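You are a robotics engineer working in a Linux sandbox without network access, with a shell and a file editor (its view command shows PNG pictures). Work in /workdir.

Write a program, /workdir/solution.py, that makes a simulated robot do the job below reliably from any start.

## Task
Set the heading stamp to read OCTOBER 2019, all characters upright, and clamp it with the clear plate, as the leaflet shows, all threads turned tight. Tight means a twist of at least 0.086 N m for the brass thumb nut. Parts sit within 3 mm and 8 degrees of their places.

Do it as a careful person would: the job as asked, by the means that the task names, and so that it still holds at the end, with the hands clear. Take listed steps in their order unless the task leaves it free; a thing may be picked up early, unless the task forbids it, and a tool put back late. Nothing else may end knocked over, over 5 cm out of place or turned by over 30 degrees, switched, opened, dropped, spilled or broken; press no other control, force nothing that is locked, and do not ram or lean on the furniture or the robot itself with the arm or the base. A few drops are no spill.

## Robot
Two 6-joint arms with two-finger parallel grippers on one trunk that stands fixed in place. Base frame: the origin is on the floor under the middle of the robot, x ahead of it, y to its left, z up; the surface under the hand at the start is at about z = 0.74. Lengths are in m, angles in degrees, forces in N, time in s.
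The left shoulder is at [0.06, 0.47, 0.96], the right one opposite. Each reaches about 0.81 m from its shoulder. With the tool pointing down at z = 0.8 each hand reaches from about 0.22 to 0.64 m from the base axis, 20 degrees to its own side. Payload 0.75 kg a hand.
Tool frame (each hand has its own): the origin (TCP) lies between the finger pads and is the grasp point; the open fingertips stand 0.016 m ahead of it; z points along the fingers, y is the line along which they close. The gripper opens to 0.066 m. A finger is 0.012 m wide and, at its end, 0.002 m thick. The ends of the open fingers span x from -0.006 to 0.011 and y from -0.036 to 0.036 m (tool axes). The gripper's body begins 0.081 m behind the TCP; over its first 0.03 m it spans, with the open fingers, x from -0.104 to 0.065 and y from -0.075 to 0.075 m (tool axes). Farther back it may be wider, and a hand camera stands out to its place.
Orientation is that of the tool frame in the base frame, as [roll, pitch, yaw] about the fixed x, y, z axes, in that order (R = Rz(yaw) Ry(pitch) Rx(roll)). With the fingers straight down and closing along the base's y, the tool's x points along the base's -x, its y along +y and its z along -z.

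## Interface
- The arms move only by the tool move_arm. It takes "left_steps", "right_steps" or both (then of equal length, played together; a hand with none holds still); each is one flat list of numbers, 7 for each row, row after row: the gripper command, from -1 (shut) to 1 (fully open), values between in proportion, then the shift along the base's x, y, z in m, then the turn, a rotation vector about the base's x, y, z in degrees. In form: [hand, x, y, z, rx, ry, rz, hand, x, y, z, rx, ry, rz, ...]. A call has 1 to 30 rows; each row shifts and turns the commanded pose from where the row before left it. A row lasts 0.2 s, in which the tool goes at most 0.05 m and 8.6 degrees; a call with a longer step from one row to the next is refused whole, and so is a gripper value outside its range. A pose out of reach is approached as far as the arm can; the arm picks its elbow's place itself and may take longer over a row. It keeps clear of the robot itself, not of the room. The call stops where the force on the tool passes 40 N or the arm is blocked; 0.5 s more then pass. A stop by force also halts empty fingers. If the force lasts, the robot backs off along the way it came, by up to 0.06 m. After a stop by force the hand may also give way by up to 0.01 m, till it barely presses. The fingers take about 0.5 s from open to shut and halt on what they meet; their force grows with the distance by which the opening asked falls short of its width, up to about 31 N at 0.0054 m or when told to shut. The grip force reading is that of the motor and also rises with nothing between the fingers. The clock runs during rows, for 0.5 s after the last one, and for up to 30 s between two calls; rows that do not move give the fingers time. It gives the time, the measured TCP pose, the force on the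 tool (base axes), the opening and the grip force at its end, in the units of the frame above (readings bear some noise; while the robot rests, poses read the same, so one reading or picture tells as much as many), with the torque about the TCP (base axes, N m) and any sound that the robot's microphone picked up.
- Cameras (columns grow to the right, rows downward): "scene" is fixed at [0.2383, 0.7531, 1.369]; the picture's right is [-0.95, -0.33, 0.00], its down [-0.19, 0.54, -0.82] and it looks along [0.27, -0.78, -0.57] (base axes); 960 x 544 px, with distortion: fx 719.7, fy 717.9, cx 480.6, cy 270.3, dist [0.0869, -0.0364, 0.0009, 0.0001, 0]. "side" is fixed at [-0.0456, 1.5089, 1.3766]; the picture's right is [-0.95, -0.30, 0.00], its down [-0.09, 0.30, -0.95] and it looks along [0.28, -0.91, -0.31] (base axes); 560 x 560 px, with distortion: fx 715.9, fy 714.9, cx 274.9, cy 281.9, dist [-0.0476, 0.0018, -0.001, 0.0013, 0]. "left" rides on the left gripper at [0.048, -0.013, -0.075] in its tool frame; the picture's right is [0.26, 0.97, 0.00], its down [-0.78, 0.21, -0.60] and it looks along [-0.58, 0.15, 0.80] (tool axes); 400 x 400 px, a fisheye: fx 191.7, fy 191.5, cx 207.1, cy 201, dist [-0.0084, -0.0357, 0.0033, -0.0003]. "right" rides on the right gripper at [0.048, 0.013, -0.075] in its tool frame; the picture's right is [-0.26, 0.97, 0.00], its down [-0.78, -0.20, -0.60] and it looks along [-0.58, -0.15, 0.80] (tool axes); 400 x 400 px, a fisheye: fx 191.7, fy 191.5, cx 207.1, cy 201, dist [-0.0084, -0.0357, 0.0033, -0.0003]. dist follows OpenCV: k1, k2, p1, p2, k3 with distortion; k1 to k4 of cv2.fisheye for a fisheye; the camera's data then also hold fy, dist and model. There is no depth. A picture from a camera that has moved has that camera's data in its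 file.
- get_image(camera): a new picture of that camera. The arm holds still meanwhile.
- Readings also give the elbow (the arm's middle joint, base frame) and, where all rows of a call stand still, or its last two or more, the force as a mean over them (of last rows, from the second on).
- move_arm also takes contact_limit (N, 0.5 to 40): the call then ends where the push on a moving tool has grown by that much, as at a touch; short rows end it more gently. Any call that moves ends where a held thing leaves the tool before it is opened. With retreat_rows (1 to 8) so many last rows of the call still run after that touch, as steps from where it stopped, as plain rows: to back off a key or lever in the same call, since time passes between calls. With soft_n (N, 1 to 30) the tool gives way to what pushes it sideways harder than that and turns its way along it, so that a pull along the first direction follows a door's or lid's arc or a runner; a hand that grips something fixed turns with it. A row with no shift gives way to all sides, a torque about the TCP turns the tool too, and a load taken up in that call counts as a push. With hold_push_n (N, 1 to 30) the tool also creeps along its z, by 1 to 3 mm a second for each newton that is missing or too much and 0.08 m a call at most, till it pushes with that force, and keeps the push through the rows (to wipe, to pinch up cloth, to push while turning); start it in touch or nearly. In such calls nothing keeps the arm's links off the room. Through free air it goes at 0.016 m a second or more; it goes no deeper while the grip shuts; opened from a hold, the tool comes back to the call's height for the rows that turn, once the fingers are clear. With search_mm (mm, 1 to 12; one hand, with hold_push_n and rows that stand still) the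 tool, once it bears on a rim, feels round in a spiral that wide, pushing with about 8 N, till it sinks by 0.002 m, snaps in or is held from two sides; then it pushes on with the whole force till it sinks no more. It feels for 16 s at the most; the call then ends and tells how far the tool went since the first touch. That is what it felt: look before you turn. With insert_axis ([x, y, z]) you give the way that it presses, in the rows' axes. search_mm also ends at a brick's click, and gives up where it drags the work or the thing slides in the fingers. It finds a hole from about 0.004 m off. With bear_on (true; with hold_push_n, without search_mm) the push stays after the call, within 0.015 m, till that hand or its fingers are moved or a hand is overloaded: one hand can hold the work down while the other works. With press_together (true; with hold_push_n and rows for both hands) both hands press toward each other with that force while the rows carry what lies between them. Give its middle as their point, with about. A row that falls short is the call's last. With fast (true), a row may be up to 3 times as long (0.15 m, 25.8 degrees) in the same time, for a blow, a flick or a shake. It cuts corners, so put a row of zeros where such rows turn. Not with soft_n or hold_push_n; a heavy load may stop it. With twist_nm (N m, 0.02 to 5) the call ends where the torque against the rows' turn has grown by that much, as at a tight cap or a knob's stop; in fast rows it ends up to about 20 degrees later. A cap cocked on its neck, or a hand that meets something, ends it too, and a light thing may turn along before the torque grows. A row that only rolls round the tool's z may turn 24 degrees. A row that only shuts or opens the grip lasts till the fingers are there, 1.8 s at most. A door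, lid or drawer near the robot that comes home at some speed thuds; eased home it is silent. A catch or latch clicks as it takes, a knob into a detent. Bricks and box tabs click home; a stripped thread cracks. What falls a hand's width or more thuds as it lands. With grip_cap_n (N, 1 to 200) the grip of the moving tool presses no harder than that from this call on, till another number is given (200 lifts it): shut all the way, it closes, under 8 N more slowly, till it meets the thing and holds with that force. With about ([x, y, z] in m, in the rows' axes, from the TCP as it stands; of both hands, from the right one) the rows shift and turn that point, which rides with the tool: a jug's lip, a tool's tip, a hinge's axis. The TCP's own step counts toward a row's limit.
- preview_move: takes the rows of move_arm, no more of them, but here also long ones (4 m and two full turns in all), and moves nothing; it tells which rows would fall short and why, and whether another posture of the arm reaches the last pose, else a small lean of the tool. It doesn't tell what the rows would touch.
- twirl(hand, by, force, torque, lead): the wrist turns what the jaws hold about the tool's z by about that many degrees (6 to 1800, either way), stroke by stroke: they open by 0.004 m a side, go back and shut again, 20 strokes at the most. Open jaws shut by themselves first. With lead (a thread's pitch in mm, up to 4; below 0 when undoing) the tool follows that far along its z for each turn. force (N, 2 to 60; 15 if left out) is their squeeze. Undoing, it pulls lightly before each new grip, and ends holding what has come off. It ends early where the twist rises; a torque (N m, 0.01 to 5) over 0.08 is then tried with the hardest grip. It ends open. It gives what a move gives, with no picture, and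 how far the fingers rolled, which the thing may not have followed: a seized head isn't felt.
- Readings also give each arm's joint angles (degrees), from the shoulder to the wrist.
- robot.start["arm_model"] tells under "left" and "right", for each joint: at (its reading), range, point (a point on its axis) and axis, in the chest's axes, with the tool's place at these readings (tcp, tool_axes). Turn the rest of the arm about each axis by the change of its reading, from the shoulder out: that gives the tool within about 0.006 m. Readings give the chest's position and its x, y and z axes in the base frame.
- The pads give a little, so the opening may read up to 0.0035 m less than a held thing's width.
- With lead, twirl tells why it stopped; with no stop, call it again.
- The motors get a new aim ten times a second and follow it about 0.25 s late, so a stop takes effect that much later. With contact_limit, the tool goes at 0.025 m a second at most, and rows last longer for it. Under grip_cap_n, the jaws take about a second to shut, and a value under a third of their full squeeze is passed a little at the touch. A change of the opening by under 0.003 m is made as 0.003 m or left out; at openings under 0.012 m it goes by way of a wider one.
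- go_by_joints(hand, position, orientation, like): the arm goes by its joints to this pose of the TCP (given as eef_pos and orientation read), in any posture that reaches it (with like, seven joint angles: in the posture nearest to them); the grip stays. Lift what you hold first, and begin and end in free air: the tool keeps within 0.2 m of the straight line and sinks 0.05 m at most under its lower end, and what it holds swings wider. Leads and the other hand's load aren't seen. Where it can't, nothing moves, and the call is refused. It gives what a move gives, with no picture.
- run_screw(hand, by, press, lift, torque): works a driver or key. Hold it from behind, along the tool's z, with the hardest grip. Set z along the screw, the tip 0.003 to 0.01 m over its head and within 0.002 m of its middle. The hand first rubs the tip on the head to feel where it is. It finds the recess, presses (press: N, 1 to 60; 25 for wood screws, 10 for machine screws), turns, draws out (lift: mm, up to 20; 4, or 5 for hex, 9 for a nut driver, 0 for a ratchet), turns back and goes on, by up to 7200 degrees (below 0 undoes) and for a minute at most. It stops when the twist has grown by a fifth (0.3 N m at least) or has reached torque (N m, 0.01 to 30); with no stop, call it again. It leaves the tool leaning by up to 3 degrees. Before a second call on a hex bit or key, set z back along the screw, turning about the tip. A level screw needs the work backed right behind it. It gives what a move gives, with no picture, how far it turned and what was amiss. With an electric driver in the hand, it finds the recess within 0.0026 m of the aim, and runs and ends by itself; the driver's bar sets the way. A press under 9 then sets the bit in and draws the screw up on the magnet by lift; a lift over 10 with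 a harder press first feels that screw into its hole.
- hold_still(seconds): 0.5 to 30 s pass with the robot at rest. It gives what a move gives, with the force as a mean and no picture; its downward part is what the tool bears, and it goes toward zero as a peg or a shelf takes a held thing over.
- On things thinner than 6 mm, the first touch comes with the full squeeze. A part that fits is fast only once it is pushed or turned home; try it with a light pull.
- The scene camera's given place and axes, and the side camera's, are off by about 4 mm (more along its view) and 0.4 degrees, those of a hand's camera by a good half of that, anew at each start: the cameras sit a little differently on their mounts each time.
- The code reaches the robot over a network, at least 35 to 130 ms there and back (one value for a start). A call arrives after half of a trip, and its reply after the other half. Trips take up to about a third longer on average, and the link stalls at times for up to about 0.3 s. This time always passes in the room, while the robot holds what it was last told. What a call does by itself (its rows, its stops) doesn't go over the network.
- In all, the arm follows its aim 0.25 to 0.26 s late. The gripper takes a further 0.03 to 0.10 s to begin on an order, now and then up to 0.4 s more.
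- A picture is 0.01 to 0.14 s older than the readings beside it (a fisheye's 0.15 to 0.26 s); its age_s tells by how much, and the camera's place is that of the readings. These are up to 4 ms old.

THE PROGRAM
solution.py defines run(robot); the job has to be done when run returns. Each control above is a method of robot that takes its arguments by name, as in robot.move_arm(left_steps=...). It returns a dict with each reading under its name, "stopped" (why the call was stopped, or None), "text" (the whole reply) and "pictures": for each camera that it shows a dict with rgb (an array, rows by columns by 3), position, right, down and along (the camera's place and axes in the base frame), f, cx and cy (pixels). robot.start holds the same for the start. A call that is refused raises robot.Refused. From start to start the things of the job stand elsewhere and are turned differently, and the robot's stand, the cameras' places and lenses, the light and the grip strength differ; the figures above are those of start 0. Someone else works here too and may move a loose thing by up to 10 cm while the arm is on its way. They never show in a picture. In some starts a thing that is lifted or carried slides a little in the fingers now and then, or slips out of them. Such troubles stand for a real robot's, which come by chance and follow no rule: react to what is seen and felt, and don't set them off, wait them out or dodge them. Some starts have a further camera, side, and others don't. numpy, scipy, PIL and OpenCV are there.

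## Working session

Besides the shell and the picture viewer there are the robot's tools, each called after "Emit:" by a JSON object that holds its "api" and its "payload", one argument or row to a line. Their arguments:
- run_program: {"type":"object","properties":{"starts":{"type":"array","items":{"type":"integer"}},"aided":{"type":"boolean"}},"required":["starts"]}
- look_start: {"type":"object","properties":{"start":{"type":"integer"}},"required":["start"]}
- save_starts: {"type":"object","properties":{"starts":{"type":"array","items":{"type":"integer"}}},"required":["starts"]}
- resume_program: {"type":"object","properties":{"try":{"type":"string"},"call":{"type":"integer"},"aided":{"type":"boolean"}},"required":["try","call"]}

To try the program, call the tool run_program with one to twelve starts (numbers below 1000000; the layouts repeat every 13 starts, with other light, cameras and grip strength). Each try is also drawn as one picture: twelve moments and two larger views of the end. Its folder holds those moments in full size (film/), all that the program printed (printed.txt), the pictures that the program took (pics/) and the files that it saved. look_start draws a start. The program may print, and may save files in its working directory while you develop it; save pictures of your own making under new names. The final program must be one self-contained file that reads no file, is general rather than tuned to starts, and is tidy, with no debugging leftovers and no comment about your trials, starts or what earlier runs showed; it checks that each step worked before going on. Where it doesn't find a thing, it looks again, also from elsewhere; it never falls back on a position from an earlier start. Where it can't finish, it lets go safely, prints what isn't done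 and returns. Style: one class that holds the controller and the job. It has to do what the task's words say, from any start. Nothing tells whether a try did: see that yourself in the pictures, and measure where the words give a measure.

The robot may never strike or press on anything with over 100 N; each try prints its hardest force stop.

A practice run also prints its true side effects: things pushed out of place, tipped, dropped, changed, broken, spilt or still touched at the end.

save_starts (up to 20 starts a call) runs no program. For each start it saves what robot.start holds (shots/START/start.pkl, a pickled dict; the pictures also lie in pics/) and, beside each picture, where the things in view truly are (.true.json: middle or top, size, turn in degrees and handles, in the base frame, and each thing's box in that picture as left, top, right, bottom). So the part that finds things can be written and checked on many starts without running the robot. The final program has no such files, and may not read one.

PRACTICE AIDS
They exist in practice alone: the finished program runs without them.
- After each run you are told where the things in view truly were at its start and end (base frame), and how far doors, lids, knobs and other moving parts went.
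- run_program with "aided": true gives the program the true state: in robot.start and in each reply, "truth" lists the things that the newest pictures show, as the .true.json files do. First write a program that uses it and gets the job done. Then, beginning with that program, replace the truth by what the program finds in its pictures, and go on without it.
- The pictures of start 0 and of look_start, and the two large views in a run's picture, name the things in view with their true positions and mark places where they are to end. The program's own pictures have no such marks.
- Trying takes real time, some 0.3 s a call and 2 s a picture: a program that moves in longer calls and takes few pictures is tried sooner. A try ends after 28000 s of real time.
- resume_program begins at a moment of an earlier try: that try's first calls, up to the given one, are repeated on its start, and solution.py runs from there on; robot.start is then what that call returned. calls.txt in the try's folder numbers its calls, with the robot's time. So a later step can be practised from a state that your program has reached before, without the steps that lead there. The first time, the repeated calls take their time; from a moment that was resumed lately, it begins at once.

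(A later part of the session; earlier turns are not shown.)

```bash
cd /workdir && cat src/m_motion.py src/n_world.py
```

```text
# ---------------------------------------------------------------- the robot at work

WORDS = "OCTOBER2019"
NEAR_EDGE = 0.195  # nothing is set down nearer to the robot
SAFE_LEVEL = TABLE + STUD_HEIGHT + 0.012
RUN_UP = deg([0.8, 2, -1.5, -2, -2, 2])  # joint travel before an exact move
STILL = np.zeros(6)
EASY_REACH = 0.582  # from a shoulder, with the fingers straight down
STROKE, THREAD, LEAD_IN = deg(280), 0.001, 0.003
SEAT = STUD_HEIGHT - LEDGE - PEG_HEIGHT - SHEET  # how deep a nut goes onto its stud


class Setback(Exception):
    """A step has not worked."""


class StampSetter:
    """Drives the two arms and does the job."""

    def __init__(self, robot):
        self.robot, self.reply = robot, None
        self.stand = make_thing("stand", np.eye(4), [((-0.3, -0.7, 0), (0.165, 0.7, 0.84))])
        self.things, self.frame, self.old_tracks, self.lost_at, self.sweeps = [], None, [], None, 0
        self.mounted = []
        self.arms = [SimpleNamespace(
            name=hand, shoulder=robot.start["arm_model"][hand]["point"][1] + np.round(robot.start["chest position"], 3),
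            model=np.zeros(len(MODEL_SPREAD)), fingers=None, opening=FULL_OPENING,
            held=None, grip=None, parked=False, in_step=False) for hand in HANDS]
        self.take_readings(robot.start)
        for arm in self.arms:
            arm.command, arm.sag = arm.q, np.zeros(6)

    # ------------------------------------------------------------ moving

    def take_readings(self, reply):
        for arm in self.arms:
            axes = Rotation.from_euler("xyz", reply[arm.name + "_orientation"], degrees=True).as_matrix()
            arm.q = backward(arm.shoulder, pose(reply[arm.name + "_eef_pos"], axes))[0]
            arm.width = reply[arm.name + "_gripper_width"]
        self.reply = reply
        return reply

    @staticmethod
    def tool(arm):
        return tool_at(arm, arm.q)

    @staticmethod
    def joints_for(arm, tool):
        return backward(arm.shoulder + arm.model[6:9], tool)[0] - arm.model[:6]

    @staticmethod
    def reaches(arm, tool, spare=0.0):
        q, distance = backward(arm.shoulder + arm.model[6:9], tool)
        return distance < WRIST_REACH - spare and np.all(q > JOINT_LOW) and np.all(q < JOINT_HIGH)

    def clearance(self, tools, points, but=()):
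        """How near points that ride on the tool come to the things around; below zero if they meet the table."""
        points = np.vstack([apply(tool, points) for tool in tools])
        if points[:, 2].min() < TABLE:
            return points[:, 2].min() - TABLE
        low = points[points[:, 2] < SAFE_LEVEL + 0.02]
        gaps = [0.03]
        for thing in self.things + [self.stand]:
            near = points if thing.kind in ("leaflet", "stand") else low[norm(low[:, :2] - thing.pose[:2, 3]) < 0.15]
            if len(near) and thing not in but:
                gaps.append(distance_to(thing, near).min())
        return min(gaps)

    @staticmethod
    def load_points(arm):
        """The hand and what it holds, in the tool's axes."""
        if arm.held is None:
            return hand_points(arm.opening)
        held = np.vstack([box_points(box, 0.02) for box in arm.held.boxes])
        return np.vstack([hand_points(arm.width), apply(inverse(arm.grip), held)])

    @staticmethod
    def grip_command(arm):
        return float(np.clip(2 * arm.opening / FULL_OPENING - 1, -1, 1))

    def send(self, arm, rows, **options):
        """Runs rows on one arm; tells whether they were stopped, which leaves its command unknown."""
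        steps = [float(value) for row in rows for value in (self.grip_command(arm), *row)]
        arm.parked = False
        if self.take_readings(self.robot.move_arm(**{arm.name + "_steps": steps}, **options))["stopped"]:
            arm.command, arm.in_step = arm.q, False
        return bool(self.reply["stopped"])

    def get_in_step(self, arm):
        """Tells the arm a whole pose, so that the command which the rows add to is known exactly."""
        tool = forward(arm.shoulder, arm.q + arm.sag)
        try:
            self.take_readings(self.robot.go_by_joints(
                hand=arm.name, position=tool[:3, 3].tolist(), like=list(self.reply[arm.name + "_joint angles"]),
                orientation=Rotation.from_matrix(tool[:3, :3]).as_euler("xyz", degrees=True).tolist()))
        except self.robot.Refused as refusal:
            print("   no sync", refusal)
            return
        arm.command, arm.in_step = backward(arm.shoulder, tool)[0], not self.reply["stopped"]

    @staticmethod
    def rows_to(arm, command):
        before, after = forward(arm.shoulder, arm.command), forward(arm.shoulder, command)
        shift, turn = after[:3, 3] - before[:3, 3], spin_of(after[:3, :3] @ before[:3, :3].T)
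        count = int(max(norm(shift) / 0.045, norm(turn) / deg(8.4))) + 1
        arm.command = command
        return [np.r_[shift, np.degrees(turn)] / count] * count

    def follow(self, arm, path, rest=0, free=False):
        """Runs through joint readings; each joint is aimed ahead by its sag and by what its friction swallows.

        After a move through free air, the friction's share is known and gives the sag anew.
        """
        anchor, lead = arm.q, np.clip(arm.command - arm.sag - arm.q, -STICKING_LEAD, STICKING_LEAD)
        run, rows = np.zeros(6), []
        for q in path:
            step = q - anchor
            moves, sign = np.abs(step) > deg(0.07), np.sign(step)
            lead = np.where(moves, sign * np.clip(sign * lead, SLIDING_LEAD, STICKING_LEAD), lead)
            run = np.where(moves, np.where(run * step > 0, run, 0) + step, run)
            anchor = np.where(moves, q, anchor)
            rows += self.rows_to(arm, q + lead + arm.sag)
        rows += [STILL] * rest
        for first in range(0, len(rows), 30):
            if self.send(arm, rows[first:first + 30]):
                raise Setback(f"the {arm.name} arm has stopped: {self.reply['stopped']}")
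        if free:
            lead = np.where(np.abs(run) > 0.7 * np.abs(RUN_UP), np.sign(run) * SLIDING_LEAD, lead)
            arm.sag = np.clip(arm.command - arm.q - lead, -deg(2.5), deg(2.5))

    def line(self, arm, q_from, goal, stride):
        """Joint readings along a straight line; the wrist turns the way its joints allow."""
        q_to, start = self.joints_for(arm, goal), tool_at(arm, q_from)
        turn = max(np.abs(q_to - q_from)[3:].max(), norm(spin_of(goal[:3, :3] @ start[:3, :3].T)))
        count = int(max(norm(goal[:3, 3] - start[:3, 3]) / stride, turn / deg(7.5))) + 1
        path = []
        for share in np.arange(1, count + 1) / count:
            q = q_from + share * (q_to - q_from)
            tool = pose(start[:3, 3] + share * (goal[:3, 3] - start[:3, 3]), tool_at(arm, q)[:3, :3])
            straight = self.joints_for(arm, tool)
            path.append(straight if self.reaches(arm, tool, -0.003) and abs(straight[5] - q[5]) < 1 else q)
        return path

    def path_through(self, arm, goals, stride=0.04, start=None):
        path = [arm.q if start is None else start]
        for goal in goals:
            path += self.line(arm, path[-1], goal, stride)
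        return path[1:]

    def move(self, arm, *goals, stride=0.04, **options):
        self.follow(arm, self.path_through(arm, goals, stride), **options)

    def above(self, arm, tool, level, points):
        """A pose within reach over the tool's in which no point of the hand lies under the level."""
        tool = shifted(tool, UP * max(0, level - apply(tool, points)[:, 2].min()))
        while not self.reaches(arm, tool, -0.003) and norm(tool[:2, 3] - arm.shoulder[:2]) > 0.5:
            tool = shifted(tool, 0.002 * unit((arm.shoulder - tool[:3, 3]) * [1, 1, 0]))
        return tool

    def travel(self, arm, goal, rest=0):
        """Up, across on a way that is clear, and down; the other arm makes room first."""
        for other in self.arms:
            if other is not arm and not other.parked:
                self.park(other)
        self.cross(arm, goal, rest)

    def cross(self, arm, goal, rest=0):
        points, routes = self.load_points(arm), []
        if not arm.in_step:
            self.move(arm, self.above(arm, self.tool(arm), SAFE_LEVEL, points), stride=0.02)
            self.get_in_step(arm)
        for inward, rise in itertools.product((0, 0.07, 0.15), (0, 0.04, 0.1)):
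            ends = [self.above(arm, tool, SAFE_LEVEL + rise, points) for tool in (self.tool(arm), goal)]
            pulled = [shifted(end, inward * unit((arm.shoulder - end[:3, 3]) * [1, 1, 0])) for end in ends if inward]
            lift = self.path_through(arm, ends[:1], 0.02)
            across = self.path_through(arm, pulled + ends[1:], start=lift[-1])
            tools = [tool_at(arm, q) for q in across]
            lowest = min(apply(tool, points)[:, 2].min() for tool in tools) - SAFE_LEVEL + 0.018
            routes.append((min(self.clearance(tools[:-1] or tools, points), lowest), lift + across))
            if routes[-1][0] > 0.01:
                break
        path = max(routes, key=lambda route: route[0])[1]
        down = self.path_through(arm, [goal], 0.02, path[-1])
        self.follow(arm, path + path[-1:] * (len(down) > 1) + down, rest, free=True)

    def park(self, arm):
        self.cross(arm, pose([0.33, 0.95 * arm.shoulder[1], 0.98], pointing(0)))
        arm.parked = True

    def glide(self, arm, gate, *goals, rest=1, back=drawn_back):
        """Comes in to the gate, and without a halt on to the goals.

        Joints at rest break loose in jumps, so all of them take a run-up. A glide to the gate alone makes the next one exact.
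        """
        q = self.joints_for(arm, gate)
        run = q - self.joints_for(arm, back(gate, 0.025))
        run = np.where(np.abs(run) > deg(0.2), np.sign(run), np.sign(RUN_UP)) * np.maximum(np.abs(run), np.abs(RUN_UP))
        path = [q - run * share for share in (1, 1, 0.8, 0.6, 0.4, 0.2, 0)]
        self.follow(arm, path + self.path_through(arm, goals, 0.005, q), rest, free=not goals)

    def hover(self, arm, tool, back=drawn_back):
        self.travel(arm, back(tool, 0.02))
        self.glide(arm, tool, rest=3, back=back)

    def feel_down(self, arm, force, width):
        """Lets the held thing feel round for its hole and pushes it in."""
        self.send(arm, [STILL] * 3, hold_push_n=force, search_mm=width, insert_axis=[0, 0, -1])
        arm.command, arm.in_step = arm.q, False

    def roll(self, arm, angle, step, **options):
        """Turns the last joint alone, to this reading."""
        turn = angle - arm.command[5]
        count = int(abs(turn) / step) + 1
        row = np.r_[0, 0, 0, np.degrees(turn / count) * forward(arm.shoulder, arm.command)[:3, 2]]
        arm.command = np.r_[arm.command[:5], angle]
        return any(self.send(arm, [row] * min(30, count - first), **options) for first in range(0, count, 30))

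    def set_opening(self, arm, opening, **options):
        arm.opening = opening
        self.send(arm, [STILL], **options)

    # ------------------------------------------------------------ looking

    def look_pose(self, arm, target, distance, turns=(0, 0.9, -0.9, 2.5, -2.5)):
        """A tool pose from which the hand camera looks down on the target, clear of the fingers."""
        options, points = [], self.load_points(arm)
        for lean, turn in itertools.product(deg(np.arange(0, 56, 5)), turns):
            axes = pointing(bearing(target - arm.shoulder), lean) @ about(2, turn)
            sight = axes @ unit(np.array([-0.18, 0, 1]))
            tool = pose(target - sight * distance - axes @ CAMERA_AT, axes)
            if self.reaches(arm, tool):
                options.append((np.arccos(-sight[2]) + 0.1 * abs(turn), tool))
        for _, tool in sorted(options, key=lambda option: option[0]):
            if self.clearance([tool], points) > 0.012:
                return tool
        return None

    def nearest_arm(self, point):
        return min(self.arms, key=lambda arm: norm(arm.shoulder[:2] - point[:2]))

    def shoot(self, arm):
        view = make_view(self.robot.get_image(camera=arm.name)["pictures"][arm.name])
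        if arm.fingers:
            hide_hand(view, mount_of(arm), arm.width)
        return SimpleNamespace(arm=arm, q=arm.q, view=view)

    @staticmethod
    def camera(shot):
        return tool_at(shot.arm, shot.q) @ mount_of(shot.arm)

    def sweep_poses(self, offset=0.0):
        """Arms and poses for pictures of the whole table."""
        for arm, ys in zip(self.arms, ((0.33, 0.18, 0.03), (-0.47, -0.32, -0.17, -0.02))):
            for row, y in enumerate(ys):
                for k, x in enumerate((0.3, 0.42, 0.54, 0.65)[::1 - 2 * (row % 2)]):
                    tool = self.look_pose(arm, np.array([x - offset / 2, y + offset, TABLE + 0.03]), 0.19, [0.45 * ((row + k) % 3 - 1)])
                    if tool is not None:
                        yield arm, tool

    def fit_fingers(self, shots):
        """Finds where each camera sits on its hand from the open fingers, which stay put in all its pictures."""
        for arm in self.arms:
            own = [shot for shot in shots if shot.arm is arm]
            view = SimpleNamespace(**vars(own[0].view))
            view.rgb = np.float32(np.percentile([shot.view.rgb for shot in own], 70, axis=0))
            told = inverse(view.pose) @ forward(arm.shoulder, own[0].q)
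            arm.fingers = fit_outline(view, told, finger_marks(), dark_edge, [0.004] * 6, (9, 5, 3, 2))
            for shot in own:
                hide_hand(shot.view, mount_of(arm), FULL_OPENING)

    def survey(self):
        """Finds all things and, from the labels, how the arms differ from their readings."""
        shots = []
        for arm, tool in self.sweep_poses():
            self.travel(arm, tool, rest=3)
            shots.append(self.shoot(arm))
        self.fit_fingers(shots)
        labels = [(shot, readings) for shot in shots for readings in find_labels(shot.view, self.camera(shot))]
        labels.sort(key=lambda label: norm(label[1][0].pose[:3, 3]))
        for shot, readings in labels:
            self.note_label(shot, readings, 0.04)
        self.recalibrate(0.003)
        self.things = find_furniture([(shot.view, self.camera(shot)) for shot in shots])
        for shot, readings in labels:
            self.note_label(shot, readings)
        self.recalibrate()
        self.find_frame(shots)
        for shot in shots:
            self.note_loose(shot)

    def recalibrate(self, level_spread=0.0003):
        pegs = [peg for peg in self.things if peg.sightings and self.pocket_of(peg) is None]
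        tracks = self.old_tracks + [(peg.pose[2, 3], peg.sightings) for peg in pegs]
        if tracks:
            places = calibrate(self.arms, [[(shot, readings[0].pose) for shot, readings in track] for _, track in tracks],
                               np.array([level for level, _ in tracks]), level_spread)
            for peg, place in zip(pegs, places[len(self.old_tracks):]):
                peg.pose[:2, 3] = place[:2, 3]

    def forget(self, thing):
        """Takes a thing out of the picture of the table; what was seen of it still serves the calibration."""
        if len(thing.sightings) > 1 and self.pocket_of(thing) is None:
            self.old_tracks.append((thing.pose[2, 3], thing.sightings))
        thing.sightings = []
        self.things = [other for other in self.things if other is not thing]

    def note_label(self, shot, readings, same_glyph_within=0.012):
        camera, label = self.camera(shot), readings[0]
        seen = camera @ label.pose
        racked = any(distance_to(rack, [*seen[:2, 3], TABLE + 0.01]) < 0 for rack in self.things if rack.kind == "rack")
        framed = self.frame is not None and distance_to(self.frame, [*seen[:2, 3], TABLE + 0.01]) < 0
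        level = TABLE + PEG_HEIGHT + RACK_FLOOR * racked + LEDGE * framed
        place = standing(on_level(camera, label.pose[:3, 3], level), yaw_of(seen), level)
        near = [(gap, peg) for peg in self.things if peg.glyph and (gap := norm(peg.pose[:2, 3] - place[:2, 3]))
                < (same_glyph_within if peg.glyph == label.glyph else 0.012)]
        gap, peg = min(near, key=lambda item: item[0]) if near else (0, None)
        distance = norm(label.pose[:3, 3])
        if peg is None:
            peg = make_thing("peg", place, votes={})
        elif distance < 0.16 and same_glyph_within < 0.02 and (
                gap > 0.004 or abs(wrap(yaw_of(place) - yaw_of(peg.pose), np.pi / 2)) > deg(8)):
            self.forget(peg)
            peg = make_thing("peg", place, votes={})
        if peg not in self.things:
            self.things.append(peg)
        peg.sightings = peg.sightings + [(shot, readings)]
        self.vote(peg, camera, readings, place if distance < max(0.16, peg.distance) else peg.pose)
        peg.distance, peg.shot = min(distance, peg.distance), shot

    @staticmethod
    def vote(peg, camera, readings, place):
        """Adds a picture's say on a peg's glyph and on which way is up; votes count quarter turns from its pose."""
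        def quarters(yaw):
            return round((yaw - yaw_of(peg.pose)) / (np.pi / 2)) % 4

        weight = (0.15 / norm(readings[0].pose[:3, 3])) ** 5
        for key, score in {(reading.glyph, quarters(yaw_of(camera @ reading.pose))): reading.score
                           for reading in readings[::-1]}.items():
            peg.votes[key] = peg.votes.get(key, 0) + weight * max(0, score - readings[0].score + 0.1)
        peg.glyph, turn = max(peg.votes, key=peg.votes.get)
        peg.votes = {(glyph, (quarter - turn) % 4): vote for (glyph, quarter), vote in peg.votes.items()}
        peg.pose = place @ pose([0, 0, 0], about(2, (turn - quarters(yaw_of(place))) * np.pi / 2))

    def note_loose(self, shot):
        camera = self.camera(shot)
        known = [thing for thing in self.things if thing.glyph or thing.kind in ("rack", "leaflet", "frame")]
        for found in find_loose(shot.view, camera, known):
            found.distance, found.shot = norm(found.pose[:3, 3] - camera[:3, 3]) + 0.1 * (not found.sure), shot
            same = [thing for thing in self.things if thing.kind == found.kind and not thing.glyph
                    and norm(middle_of(thing) - middle_of(found)) < 0.014]
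            if not same:
                self.things.append(found)
            elif found.distance < max(0.18, same[0].distance):
                vars(same[0]).update(vars(found))
            else:
                same[0].shot = shot

    def look(self, arm):
        shot = self.shoot(arm)
        labels = find_labels(shot.view, self.camera(shot))
        self.frame_by_labels(shot, labels)
        for readings in labels:
            self.note_label(shot, readings)
        self.note_loose(shot)
        return shot

    def look_at(self, arm, point, distance=0.14, turns=(0, 0.9, -0.9, 2.5, -2.5)):
        for farther in (0, 0.03, 0.06):
            tool = self.look_pose(arm, point, distance + farther, turns)
            if tool is not None:
                arm.opening = FULL_OPENING if arm.held is None else 0.0
                self.travel(arm, tool, rest=3)
                return self.look(arm)
        return None

    def confirm(self, thing):
        """Takes a close look at a thing, if need be from several sides; forgets it if it is not there."""
        point = middle_of(thing) if is_lying(thing) else thing.pose[:3, 3]
        for turns in ((0, 0.9, -0.9, 2.5, -2.5), (1.6, 2.6), (-1.6, -2.6)):
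            shot = self.look_at(self.nearest_arm(point), point, turns=turns)
            if thing not in self.things:
                return False
            if shot and thing.shot is shot and thing.sure:
                return True
        self.forget(thing)
        self.lost_at = point
        return False

    # ------------------------------------------------------------ the frame

    def pocket_pose(self, k):
        return self.frame.pose @ pose([*POCKETS[k], PEG_HEIGHT + LEDGE])

    def pocket_of(self, thing):
        if self.frame is None or not thing.glyph:
            return None
        gaps = norm(apply(inverse(self.frame.pose), thing.pose[:3, 3])[:2] - POCKETS)
        return int(np.argmin(gaps)) if gaps.min() < 0.007 else None

    def is_set(self, peg):
        k = self.pocket_of(peg)
        return k is not None and peg.glyph == WORDS[k] and abs(wrap(yaw_of(peg.pose) - yaw_of(self.frame.pose))) < deg(10)

    def riders(self):
        """The things that move along with the frame."""
        return [thing for thing in self.things if thing is not self.frame and thing.kind in ("peg", "plate", "nut")
                and np.all(np.abs(apply(inverse(self.frame.pose), thing.pose[:3, 3])[:2]) < [0.098, 0.033])]

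    def put_frame(self, place):
        if self.frame is None:
            self.frame = make_thing("frame", place)
            self.things.append(self.frame)
        print("   frame", np.round((inverse(self.frame.pose) @ place)[:2, 3] * 1e3, 1), round(np.degrees(wrap(yaw_of(place) - yaw_of(self.frame.pose))), 2))
        for thing in self.riders():
            thing.pose = place @ inverse(self.frame.pose) @ thing.pose
        self.frame.pose = place

    def frame_by_labels(self, shot, labels):
        """Corrects the frame's pose from the pegs set in it; tells whether enough of them show."""
        camera, filled = self.camera(shot), [self.pocket_of(peg) for peg in self.things if self.is_set(peg)]
        pairs = [(np.r_[POCKETS[k], 0], on_level(camera, label.pose[:3, 3], TABLE + LEDGE + PEG_HEIGHT), yaw_of(camera @ label.pose))
                 for label, *_ in labels for k in filled if WORDS[k] == label.glyph]
        agreeing = [[(pocket, seen) for pocket, seen, _ in pairs if norm(about(2, yaw) @ (pocket - start) - (seen - at)) < 0.005]
                    for start, at, yaw in pairs]
        if max(map(len, agreeing), default=0) < 3:
            return False
        pockets, seen = np.array(max(agreeing, key=len)).transpose(1, 0, 2)
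        spokes = [(points - points.mean(0))[:, :2] @ [1, 1j] for points in (pockets @ self.frame.pose[:3, :3].T, seen)]
        turn = np.vdot(*spokes)
        yaw = yaw_of(self.frame.pose) + np.angle(turn + 0.004 * (abs(np.angle(turn)) < deg(1.2)))
        self.put_frame(standing(seen.mean(0) - about(2, yaw) @ pockets.mean(0), yaw))
        return True

    def frame_by_edges(self, shots, guesses, least_hits):
        """Takes the frame's pose from the best fit of its edges near guesses(shot); tells whether one is good."""
        fits = []
        for shot in shots:
            camera, arm = self.camera(shot), shot.arm
            held = [make_thing(arm.held.kind, self.tool(arm) @ inverse(arm.grip))] if arm.held and arm.held.kind != "plate" else []
            view = without(shot.view, camera, [thing for thing in self.things if thing.glyph] + held)
            fits += [fit_frame(view, camera, guess) for guess in guesses(shot)]
        fits = [fit for fit in fits if fit.hits > least_hits and fit.score > 0.62]
        if fits:
            self.put_frame(max(fits, key=lambda fit: fit.hits * fit.score).pose)
        return bool(fits)

    def find_frame(self, shots):
        return self.frame_by_edges(shots, lambda shot: frame_guesses(shot.view, self.camera(shot)), 50)

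    def check_frame(self, shot):
        """Corrects the frame's pose from a picture; tells whether it shows there."""
        by_labels = self.frame_by_labels(shot, find_labels(shot.view, self.camera(shot)))
        return self.frame_by_edges([shot], lambda shot: [self.frame.pose], 35) or by_labels

    def view_frame(self, arm):
        """Looks at the whole frame from above; gives the picture."""
        for distance, turns in ((0.17, (0, 0.9, -0.9)), (0.24, (1.6, -1.6)), (0.3, (0, 0.9, -0.9))):
            tool = self.look_pose(arm, raised(self.frame.pose, 0.03)[:3, 3], distance, turns)
            if tool is not None:
                arm.opening = FULL_OPENING if arm.held is None else 0.0
                self.travel(arm, tool, rest=3)
                shot = self.shoot(arm)
                if self.frame_by_labels(shot, find_labels(shot.view, self.camera(shot))) or self.find_frame([shot]) or self.check_frame(shot):
                    return shot
        raise Setback("the frame is not where it was")

    def hover_over_frame(self, arm, goal):
        """Hovers at goal(), which goes with the frame, and makes sure of the frame from there; gives the picture."""
        for _ in range(4):
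            tool = goal()
            if not self.reaches(arm, tool, -0.003):
                raise Setback("the frame has moved out of reach")
            self.hover(arm, tool, raised)
            shot = self.shoot(arm)
            if not self.check_frame(shot):
                self.view_frame(arm)
                if norm(goal() - tool).max() < 0.02:
                    self.hover(arm, goal(), raised)
                    return self.shoot(arm)
            elif norm(goal()[:3, 3] - tool[:3, 3]) < 0.005:
                return shot
        raise Setback("the frame doesn't stay put")
```

```bash
cd /workdir && cat src/o_skills.py; echo ------; cat src/z_dev.py; cat build.sh resume.sh lg.sh off.py ed.py
```

```text
    # ------------------------------------------------------------ planning

    def strain(self, arm, tool):
        """How awkward a pose is for an arm: by the hand's lean, by stretch and by roll; infinite out of reach."""
        if not (self.reaches(arm, tool) and self.reaches(arm, raised(tool, 0.04), -0.003)):
            return np.inf
        q, reach = backward(arm.shoulder, tool)
        return lean_of(tool) + 15 * max(0, reach - 0.575) + 0.02 * abs(q[5])

    def room_for(self, arm, thing, place, grip):
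        """How clear the open hand keeps of other things on its way to this grip, or None if it can't get there."""
        tool = place @ grip
        if lean_of(tool) > deg(58) or not self.reaches(arm, tool):
            return None
        way = [drawn_back(tool, distance) for distance in (0, 0.015, 0.04)]
        gap = self.clearance(way, hand_points(grip_width(thing.kind, grip) + 0.01), [thing])
        return gap if gap > -0.0015 else None

    def ways_to_take(self, thing, options):
        """(cost, arm, grip) of those options in which a thing can be taken where it is, the best first."""
        ways = [(cost + self.strain(arm, thing.pose @ grip) + 150 * max(0, 0.006 - gap), arm, grip)
                for cost, arm, grip in options if (gap := self.room_for(arm, thing, thing.pose, grip)) is not None]
        return sorted((way for way in ways if way[0] < np.inf), key=lambda way: way[0])

    def ways_to_mount(self, kind, goals):
        """(cost, arm, grip) of the easier ways to bring a kind of thing to one of the goals."""
        ways = [(min(self.strain(arm, goal @ grip) for goal in goals), arm, grip) for arm in self.arms for grip in final_grips(kind)]
        best = min(way[0] for way in ways)
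        return [way for way in ways if way[0] < best + 0.25]

    def free_spots(self, thing, near):
        """Places on the table with room all round for a thing, those nearest to a point first."""
        spots = flat_grid(0.16, 0.42, 0.02).reshape(-1, 3) + [0.38, 0, TABLE + 0.005]
        others = [other for other in self.things if other is not thing]
        room = np.min([distance_to(other, spots) for other in others] + [spots[:, 0] - NEAR_EDGE + 0.015], 0)
        spots = spots[room > (0.045 if thing.kind == "plate" else 0.035)]
        return spots[np.argsort(norm(spots[:, :2] - near[:2]))]

    def place_for(self, arm, thing, grip, put, spots, useful):
        """The first pose on these spots in which an arm can set a thing down, and which is useful."""
        body = np.vstack([box_points(box, 0.02) for box in thing.boxes])
        lean = lean_of(put(spots[0], 0) @ grip)
        spots = spots[norm(spots[:, :2] - arm.shoulder[:2]) < WRIST_REACH - 0.012 + WRIST_TO_TCP * np.sin(lean)]
        for spot, yaw in itertools.product(spots[:120 * (lean < deg(58))], deg(np.arange(0, 360, 30))):
            place = put(spot, yaw)
            if (self.reaches(arm, place @ grip, 0.012) and abs(self.joints_for(arm, place @ grip)[3]) < 0.7
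                    and useful(place) and (self.room_for(arm, thing, place, grip) or 0) > 0.008
                    and self.clearance([raised(place, 0.001)], body, [thing]) > 0.012
                    and apply(place, body)[:, 0].min() > NEAR_EDGE):
                return place
        return None

    def stopover(self, thing, mounts, near):
        """An arm, a grip and a place on the table from which a thing can go on to be mounted."""
        def mountable(place):
            return any(self.reaches(arm, place @ grip, 0.01) and (self.room_for(arm, thing, place, grip) or 0) > 0.004
                       for _, arm, grip in sorted(mounts, key=lambda way: way[0])[:6])

        def can_stand_up(place):
            return any(lean_of(grip) < deg(58) and self.reaches(arm, place @ grip, 0.04) and self.room_for(arm, thing, place, grip)
                       for arm in self.arms for grip in grips)

        grips, spots = carrying_grips(thing), self.free_spots(thing, near)
        ways = self.ways_to_take(thing, [(2 * askew(thing.kind, grip), arm, grip) for arm in self.arms for grip in grips])
        for put, useful in [(functools.partial(upright, thing.kind), mountable)] + [(lying, can_stand_up)] * is_lying(thing):
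            for _, arm, grip in [way for way in ways if lean_of(put(near, 0) @ way[2]) < deg(58)][:10]:
                place = self.place_for(arm, thing, grip, put, spots, useful)
                if place is not None:
                    return arm, grip, place
        raise Setback(f"no way to take the {thing.kind} is free")

    # ------------------------------------------------------------ taking and setting down

    def take(self, arm, thing, grip):
        """Looks at a thing once more from just above, and grips it."""
        planned, hover = thing.pose.copy(), drawn_back(thing.pose @ grip, 0.04)
        oblique = lean_of(hover) > deg(21)
        if oblique and not self.confirm(thing):
            raise Setback(f"the {thing.kind} isn't where it was")
        arm.opening = FULL_OPENING
        self.hover(arm, hover)
        if not oblique and self.look(arm) is not thing.shot and not (thing in self.things and self.confirm(thing)):
            raise Setback(f"the {thing.kind} isn't where it was")
        turn = wrap(yaw_of(thing.pose @ inverse(planned)), np.pi if thing.kind == "plate" else 2 * np.pi)
        room = self.room_for(arm, thing, thing.pose @ inverse(thing.pose) @ planned, grip)
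        if norm(thing.pose[:3, 3] - planned[:3, 3]) > 0.008 or abs(turn) > deg(10) or room is None:
            raise Setback(f"things have moved around the {thing.kind}")
        if norm(self.tool(arm)[:3, 3] - hover[:3, 3]) > 0.01:
            arm.opening = FULL_OPENING
            self.hover(arm, hover)
        thing.pose = pose(thing.pose[:3, 3], about(2, turn) @ planned[:3, :3])
        tool, width = thing.pose @ grip, grip_width(thing.kind, grip)
        wide = arm.opening = width + float(np.clip(2 * room + 0.004, 0.009, 0.016))
        self.descend(arm, tool)
        self.set_opening(arm, 0.0)
        print("   took", arm.name, thing.kind, thing.glyph, "width", arm.width, "lean", round(np.degrees(lean_of(tool))), "room", round(room, 3))
        if not 0.012 < arm.width < width + 0.002:
            self.let_go(arm, wide)
            thing.distance = 1.0
            raise Setback(f"the fingers have missed the {thing.kind}")
        self.forget(thing)
        arm.held, arm.grip = thing, self.squeezed(thing, grip, inverse(thing.pose) @ self.tool(arm))

    @staticmethod
    def squeezed(thing, planned, reached):
        """The grip once the pads have centred a thing and laid its faces to theirs."""
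        off = inverse(planned) @ reached
        turn = spin_of(off[:3, :3]) * [0, 1, thing.kind == "plate"]
        return planned @ pose(PAD + (apply(off, PAD) - PAD) * [1, 0, 1], spin(turn)) @ pose(-PAD)

    def descend(self, arm, tool):
        for _ in range(3):
            self.glide(arm, drawn_back(tool, 0.018), tool)
            miss = apply(self.tool(arm), PAD) - apply(tool, PAD)
            print("   descended", np.round(miss * 1e3, 1))
            if norm(miss) < 0.003:
                return
            self.move(arm, drawn_back(tool, 0.03), stride=0.008)
            self.glide(arm, drawn_back(tool, 0.018))
        raise Setback("the fingers don't get down to their grip")

    def let_go(self, arm, opening):
        self.set_opening(arm, opening)
        self.move(arm, drawn_back(self.tool(arm), 0.035), stride=0.008, rest=3)

    def release(self, arm, place):
        thing, arm.held = arm.held, None
        thing.pose, thing.distance = place, 1.0
        self.things.append(thing)
        self.let_go(arm, arm.width + 0.013)

    def set_down(self, arm, place):
        tool = place @ arm.grip
        self.travel(arm, raised(tool, 0.02))
        self.glide(arm, raised(tool, 0.008), back=raised)
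        self.glide(arm, raised(tool, 0.008), raised(tool, -0.0015), back=raised)
        reached = self.tool(arm) @ inverse(arm.grip)
        print("   set down", np.round(place[:2, 3], 3), np.round((reached[:3, 3] - place[:3, 3]) * 1e3, 1))
        if arm.held.kind == "peg" and not arm.held.glyph and place[2, 2] > 0.5:
            arm.held.glyph, arm.held.votes = "?", {}
        self.release(arm, pose([*reached[:2, 3], place[2, 3]], place[:3, :3]))

    def fetch(self, thing, goals):
        """Takes a thing in a grip in which it can be mounted and gives the arm, or brings it a step nearer to that."""
        mounts = self.ways_to_mount(thing.kind, goals)
        for _, arm, grip in [] if is_lying(thing) else self.ways_to_take(thing, mounts)[:1]:
            self.take(arm, thing, grip)
            return arm
        if not is_lying(thing) or self.confirm(thing):
            arm, grip, place = self.stopover(thing, mounts, goals[0][:3, 3])
            self.take(arm, thing, grip)
            self.set_down(arm, place)
            if thing.glyph == "?" or is_lying(thing) or askew(thing.kind, grip) > 0.1:
                self.confirm(thing)
        return None

    def empty_hand(self, arm):
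        """After a setback: sets down what the hand still holds, or notes where it has lost it."""
        thing, here = arm.held, self.tool(arm)[:3, 3]
        self.set_opening(arm, 0.0)
        if arm.width < 0.004:
            arm.held, self.lost_at = None, here
            return
        put = lying if thing.kind == "peg" and lean_of(arm.grip) > deg(58) else functools.partial(upright, thing.kind)
        place = self.place_for(arm, thing, arm.grip, put, self.free_spots(thing, here), lambda place: True)
        if place is None:
            raise Setback(f"there is no room to set the {thing.kind} down")
        self.set_down(arm, place)
        self.confirm(thing)

    def look_for(self, found):
        """Looks round where a thing was last missed, then all over the table, till found() gives something."""
        ring = [] if self.lost_at is None else [(0, 0), (-0.08, 0), (0, 0.09), (0.08, 0), (0, -0.09)]
        for shift in ring:
            point = np.r_[self.lost_at[:2] + shift, TABLE + 0.02]
            self.look_at(self.nearest_arm(point), point, 0.2)
            if found():
                return
        self.lost_at, self.sweeps = None, self.sweeps + 1
        for arm, tool in self.sweep_poses(0.05 * (self.sweeps % 3 - 1)):
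            arm.opening = FULL_OPENING
            self.travel(arm, tool, rest=3)
            self.look(arm)
            if found():
                return
        raise Setback("a part can't be found")

    # ------------------------------------------------------------ pegs

    def insert(self, arm, k):
        def goal(height):
            return raised(self.pocket_pose(k), height - LEDGE) @ arm.grip

        def foot():
            return apply(inverse(self.pocket_pose(k)) @ self.tool(arm) @ inverse(arm.grip), -PEG_HEIGHT * UP) + (PEG_HEIGHT + LEDGE) * UP

        gate, peg = PEG_HEIGHT + 0.007, arm.held
        for _ in range(4):
            self.hover_over_frame(arm, lambda: goal(gate + 0.003))
            self.glide(arm, goal(gate), goal(0.007), back=raised)
            print("   peck", k, round(np.degrees(lean_of(self.tool(arm)))), np.round(foot() * 1e3, 1), self.reply[arm.name + "_wrist_force"])
            if foot()[2] > 0.0095:
                t = self.reply["time_s"]
                self.feel_down(arm, 8, 3)
                print("   search", np.round(foot() * 1e3, 1), round(self.reply["time_s"] - t), (self.reply["stopped"] or "")[30:])
            else:
                self.move(arm, raised(self.tool(arm), -foot()[2] - 0.001), stride=0.004)
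            if foot()[2] < 0.0085:
                self.release(arm, self.pocket_pose(k))
                if self.look(arm) is not peg.shot and peg in self.things:
                    self.confirm(peg)
                return
        raise Setback("the peg won't go into its pocket")

    def pegs_for(self, glyph):
        """The pegs that may show a glyph: those read so, then doubtful ones, then those on their sides."""
        def say(peg):
            return max([0] + [vote for key, vote in peg.votes.items() if key[0] == glyph]) / max([1e-9, *peg.votes.values()])

        loose = [peg for peg in self.things if peg.kind == "peg" and not self.is_set(peg)]
        read = [peg for peg in loose if peg.glyph == glyph or peg.glyph and (not peg.votes or say(peg) > 0.3 and peg.distance > 0.16)]
        return (sorted(read, key=lambda peg: (peg.glyph != glyph, -say(peg)))
                + sorted((peg for peg in loose if not peg.glyph), key=lambda peg: not peg.sure))

    def set_peg(self, k):
        if not self.pegs_for(WORDS[k]):
            self.look_for(lambda: self.pegs_for(WORDS[k]))
        peg = self.pegs_for(WORDS[k])[0]
        if peg.glyph not in (None, WORDS[k]):
            self.confirm(peg)
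        elif arm := self.fetch(peg, [self.pocket_pose(k)]):
            self.insert(arm, k)
------


import pickle, traceback, builtins, base64, zlib, io
builtins.Thing = Thing; Thing.__module__ = 'builtins'
SNAP = None
class _P(pickle.Pickler):
    def persistent_id(self, o): return 1 if isinstance(o, np.ndarray) and o.size > 100000 else None
class _U(pickle.Unpickler):
    def persistent_load(self, i): return None
class _Counted:
    def __init__(s, r): s.r = r; s.n = 0; s.start = r.start; s.Refused = r.Refused
    def __getattr__(s, name):
        def g(*a, **k):
            s.n += 1; s.last = getattr(s.r, name)(*a, **k); return s.last
        return g
def run(robot):
    robot = _Counted(robot); log = []; snaps = {}
    if SNAP:
        s = StampSetter.__new__(StampSetter); robot.n, state = _U(io.BytesIO(zlib.decompress(base64.b64decode(SNAP)))).load()
        vars(s).update(state); s.robot = robot; s.survey = lambda: None
    else:
        s = StampSetter(robot)
    shoot = s.shoot
    globals()['print'] = lambda *a: builtins.print('[%d]' % robot.n, *a, file=open('log.txt', 'a'))
    def logged(arm):
        shot = shoot(arm)
        log.append(dict(call=robot.n, hand=arm.name, q=arm.q, view=SimpleNamespace(**{**vars(shot.view), 'rgb': np.uint8(shot.view.rgb)}), truth=robot.last.get('truth'), width=arm.width, grip=arm.grip,
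                        held=arm.held and arm.held.kind, glyph=arm.held and arm.held.glyph, tool=s.tool(arm), mount=arm.fingers and mount_of(arm),
                        things=[(t.kind, t.glyph, t.pose.copy(), t.boxes) for t in s.things]))
        return shot
    s.shoot = logged
    def snap():
        f = io.BytesIO(); _P(f).dump((robot.n, {k: v for k, v in vars(s).items() if k != 'robot' and not callable(v)} | {'reply': {k: v for k, v in s.reply.items() if k != 'pictures'}}))
        snaps[robot.n] = base64.b64encode(zlib.compress(f.getvalue())).decode()
    for name in ('slide_frame', 'set_peg', 'set_plate', 'start_nut', 'turn_nut'):
        def wrapf(f):
            def g(*a):
                snap(); return f(*a)
            return g
        if hasattr(s, name): setattr(s, name, wrapf(getattr(s, name)))
    try:
        globals().get('experiment', StampSetter.run)(s)
    except Exception:
        print(traceback.format_exc())
    snap()
    pickle.dump(log, open('log.pkl', 'wb')); pickle.dump(snaps, open('snaps.pkl', 'wb'))
#!/bin/bash
cd /workdir; cat src/[a-e]_*.py src/[m-p]_*.py $@ > solution.py; python3 -m pyflakes solution.py 2>/dev/null; python3 -c "import ast;ast.parse(open('solution.py').read())"; wc -l solution.py
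#!/bin/bash
# resume.sh run_dir call [extra files]
cd /workdir; python3 - "$1" "$2" <<'P'
import pickle,sys
S=pickle.load(open('runs/'+sys.argv[1]+'/snaps.pkl','rb')); print(sorted(S))
open('/tmp/snap.py','w').write('\nSNAP = %r\n'%S[int(sys.argv[2])])
P
./build.sh src/z_dev.py /tmp/snap.py ${@:3}
#!/bin/bash
# lg.sh run pattern
for d in runs/$1*; do echo "== $d"; grep -E "$2" $d/log.txt | sed 's/  */ /g; s/\[ /[/g; s/ \]/]/g' | cut -c1-${3:-110} | uniq | head -${4:-40}; done
import pickle,base64,zlib,io,builtins,sys,time
exec(open('solution.py').read())
def state(run,call=None):
    S=pickle.load(open('runs/%s/snaps.pkl'%run,'rb'))
    n,st=_U(io.BytesIO(zlib.decompress(base64.b64decode(S[call or max(S)])))).load()
    s=StampSetter.__new__(StampSetter); vars(s).update(st); return s

def sub(path, old, new, count=1):
    path='/workdir/src/'+path; s=open(path).read(); assert old in s, (path, old); open(path,'w').write(s.replace(old,new,count))
def between(path, a, b, new):
    path='/workdir/src/'+path; s=open(path).read(); i=s.index(a); j=s.index(b,i+1) if b else len(s); open(path,'w').write(s[:i]+new+s[j:])
```

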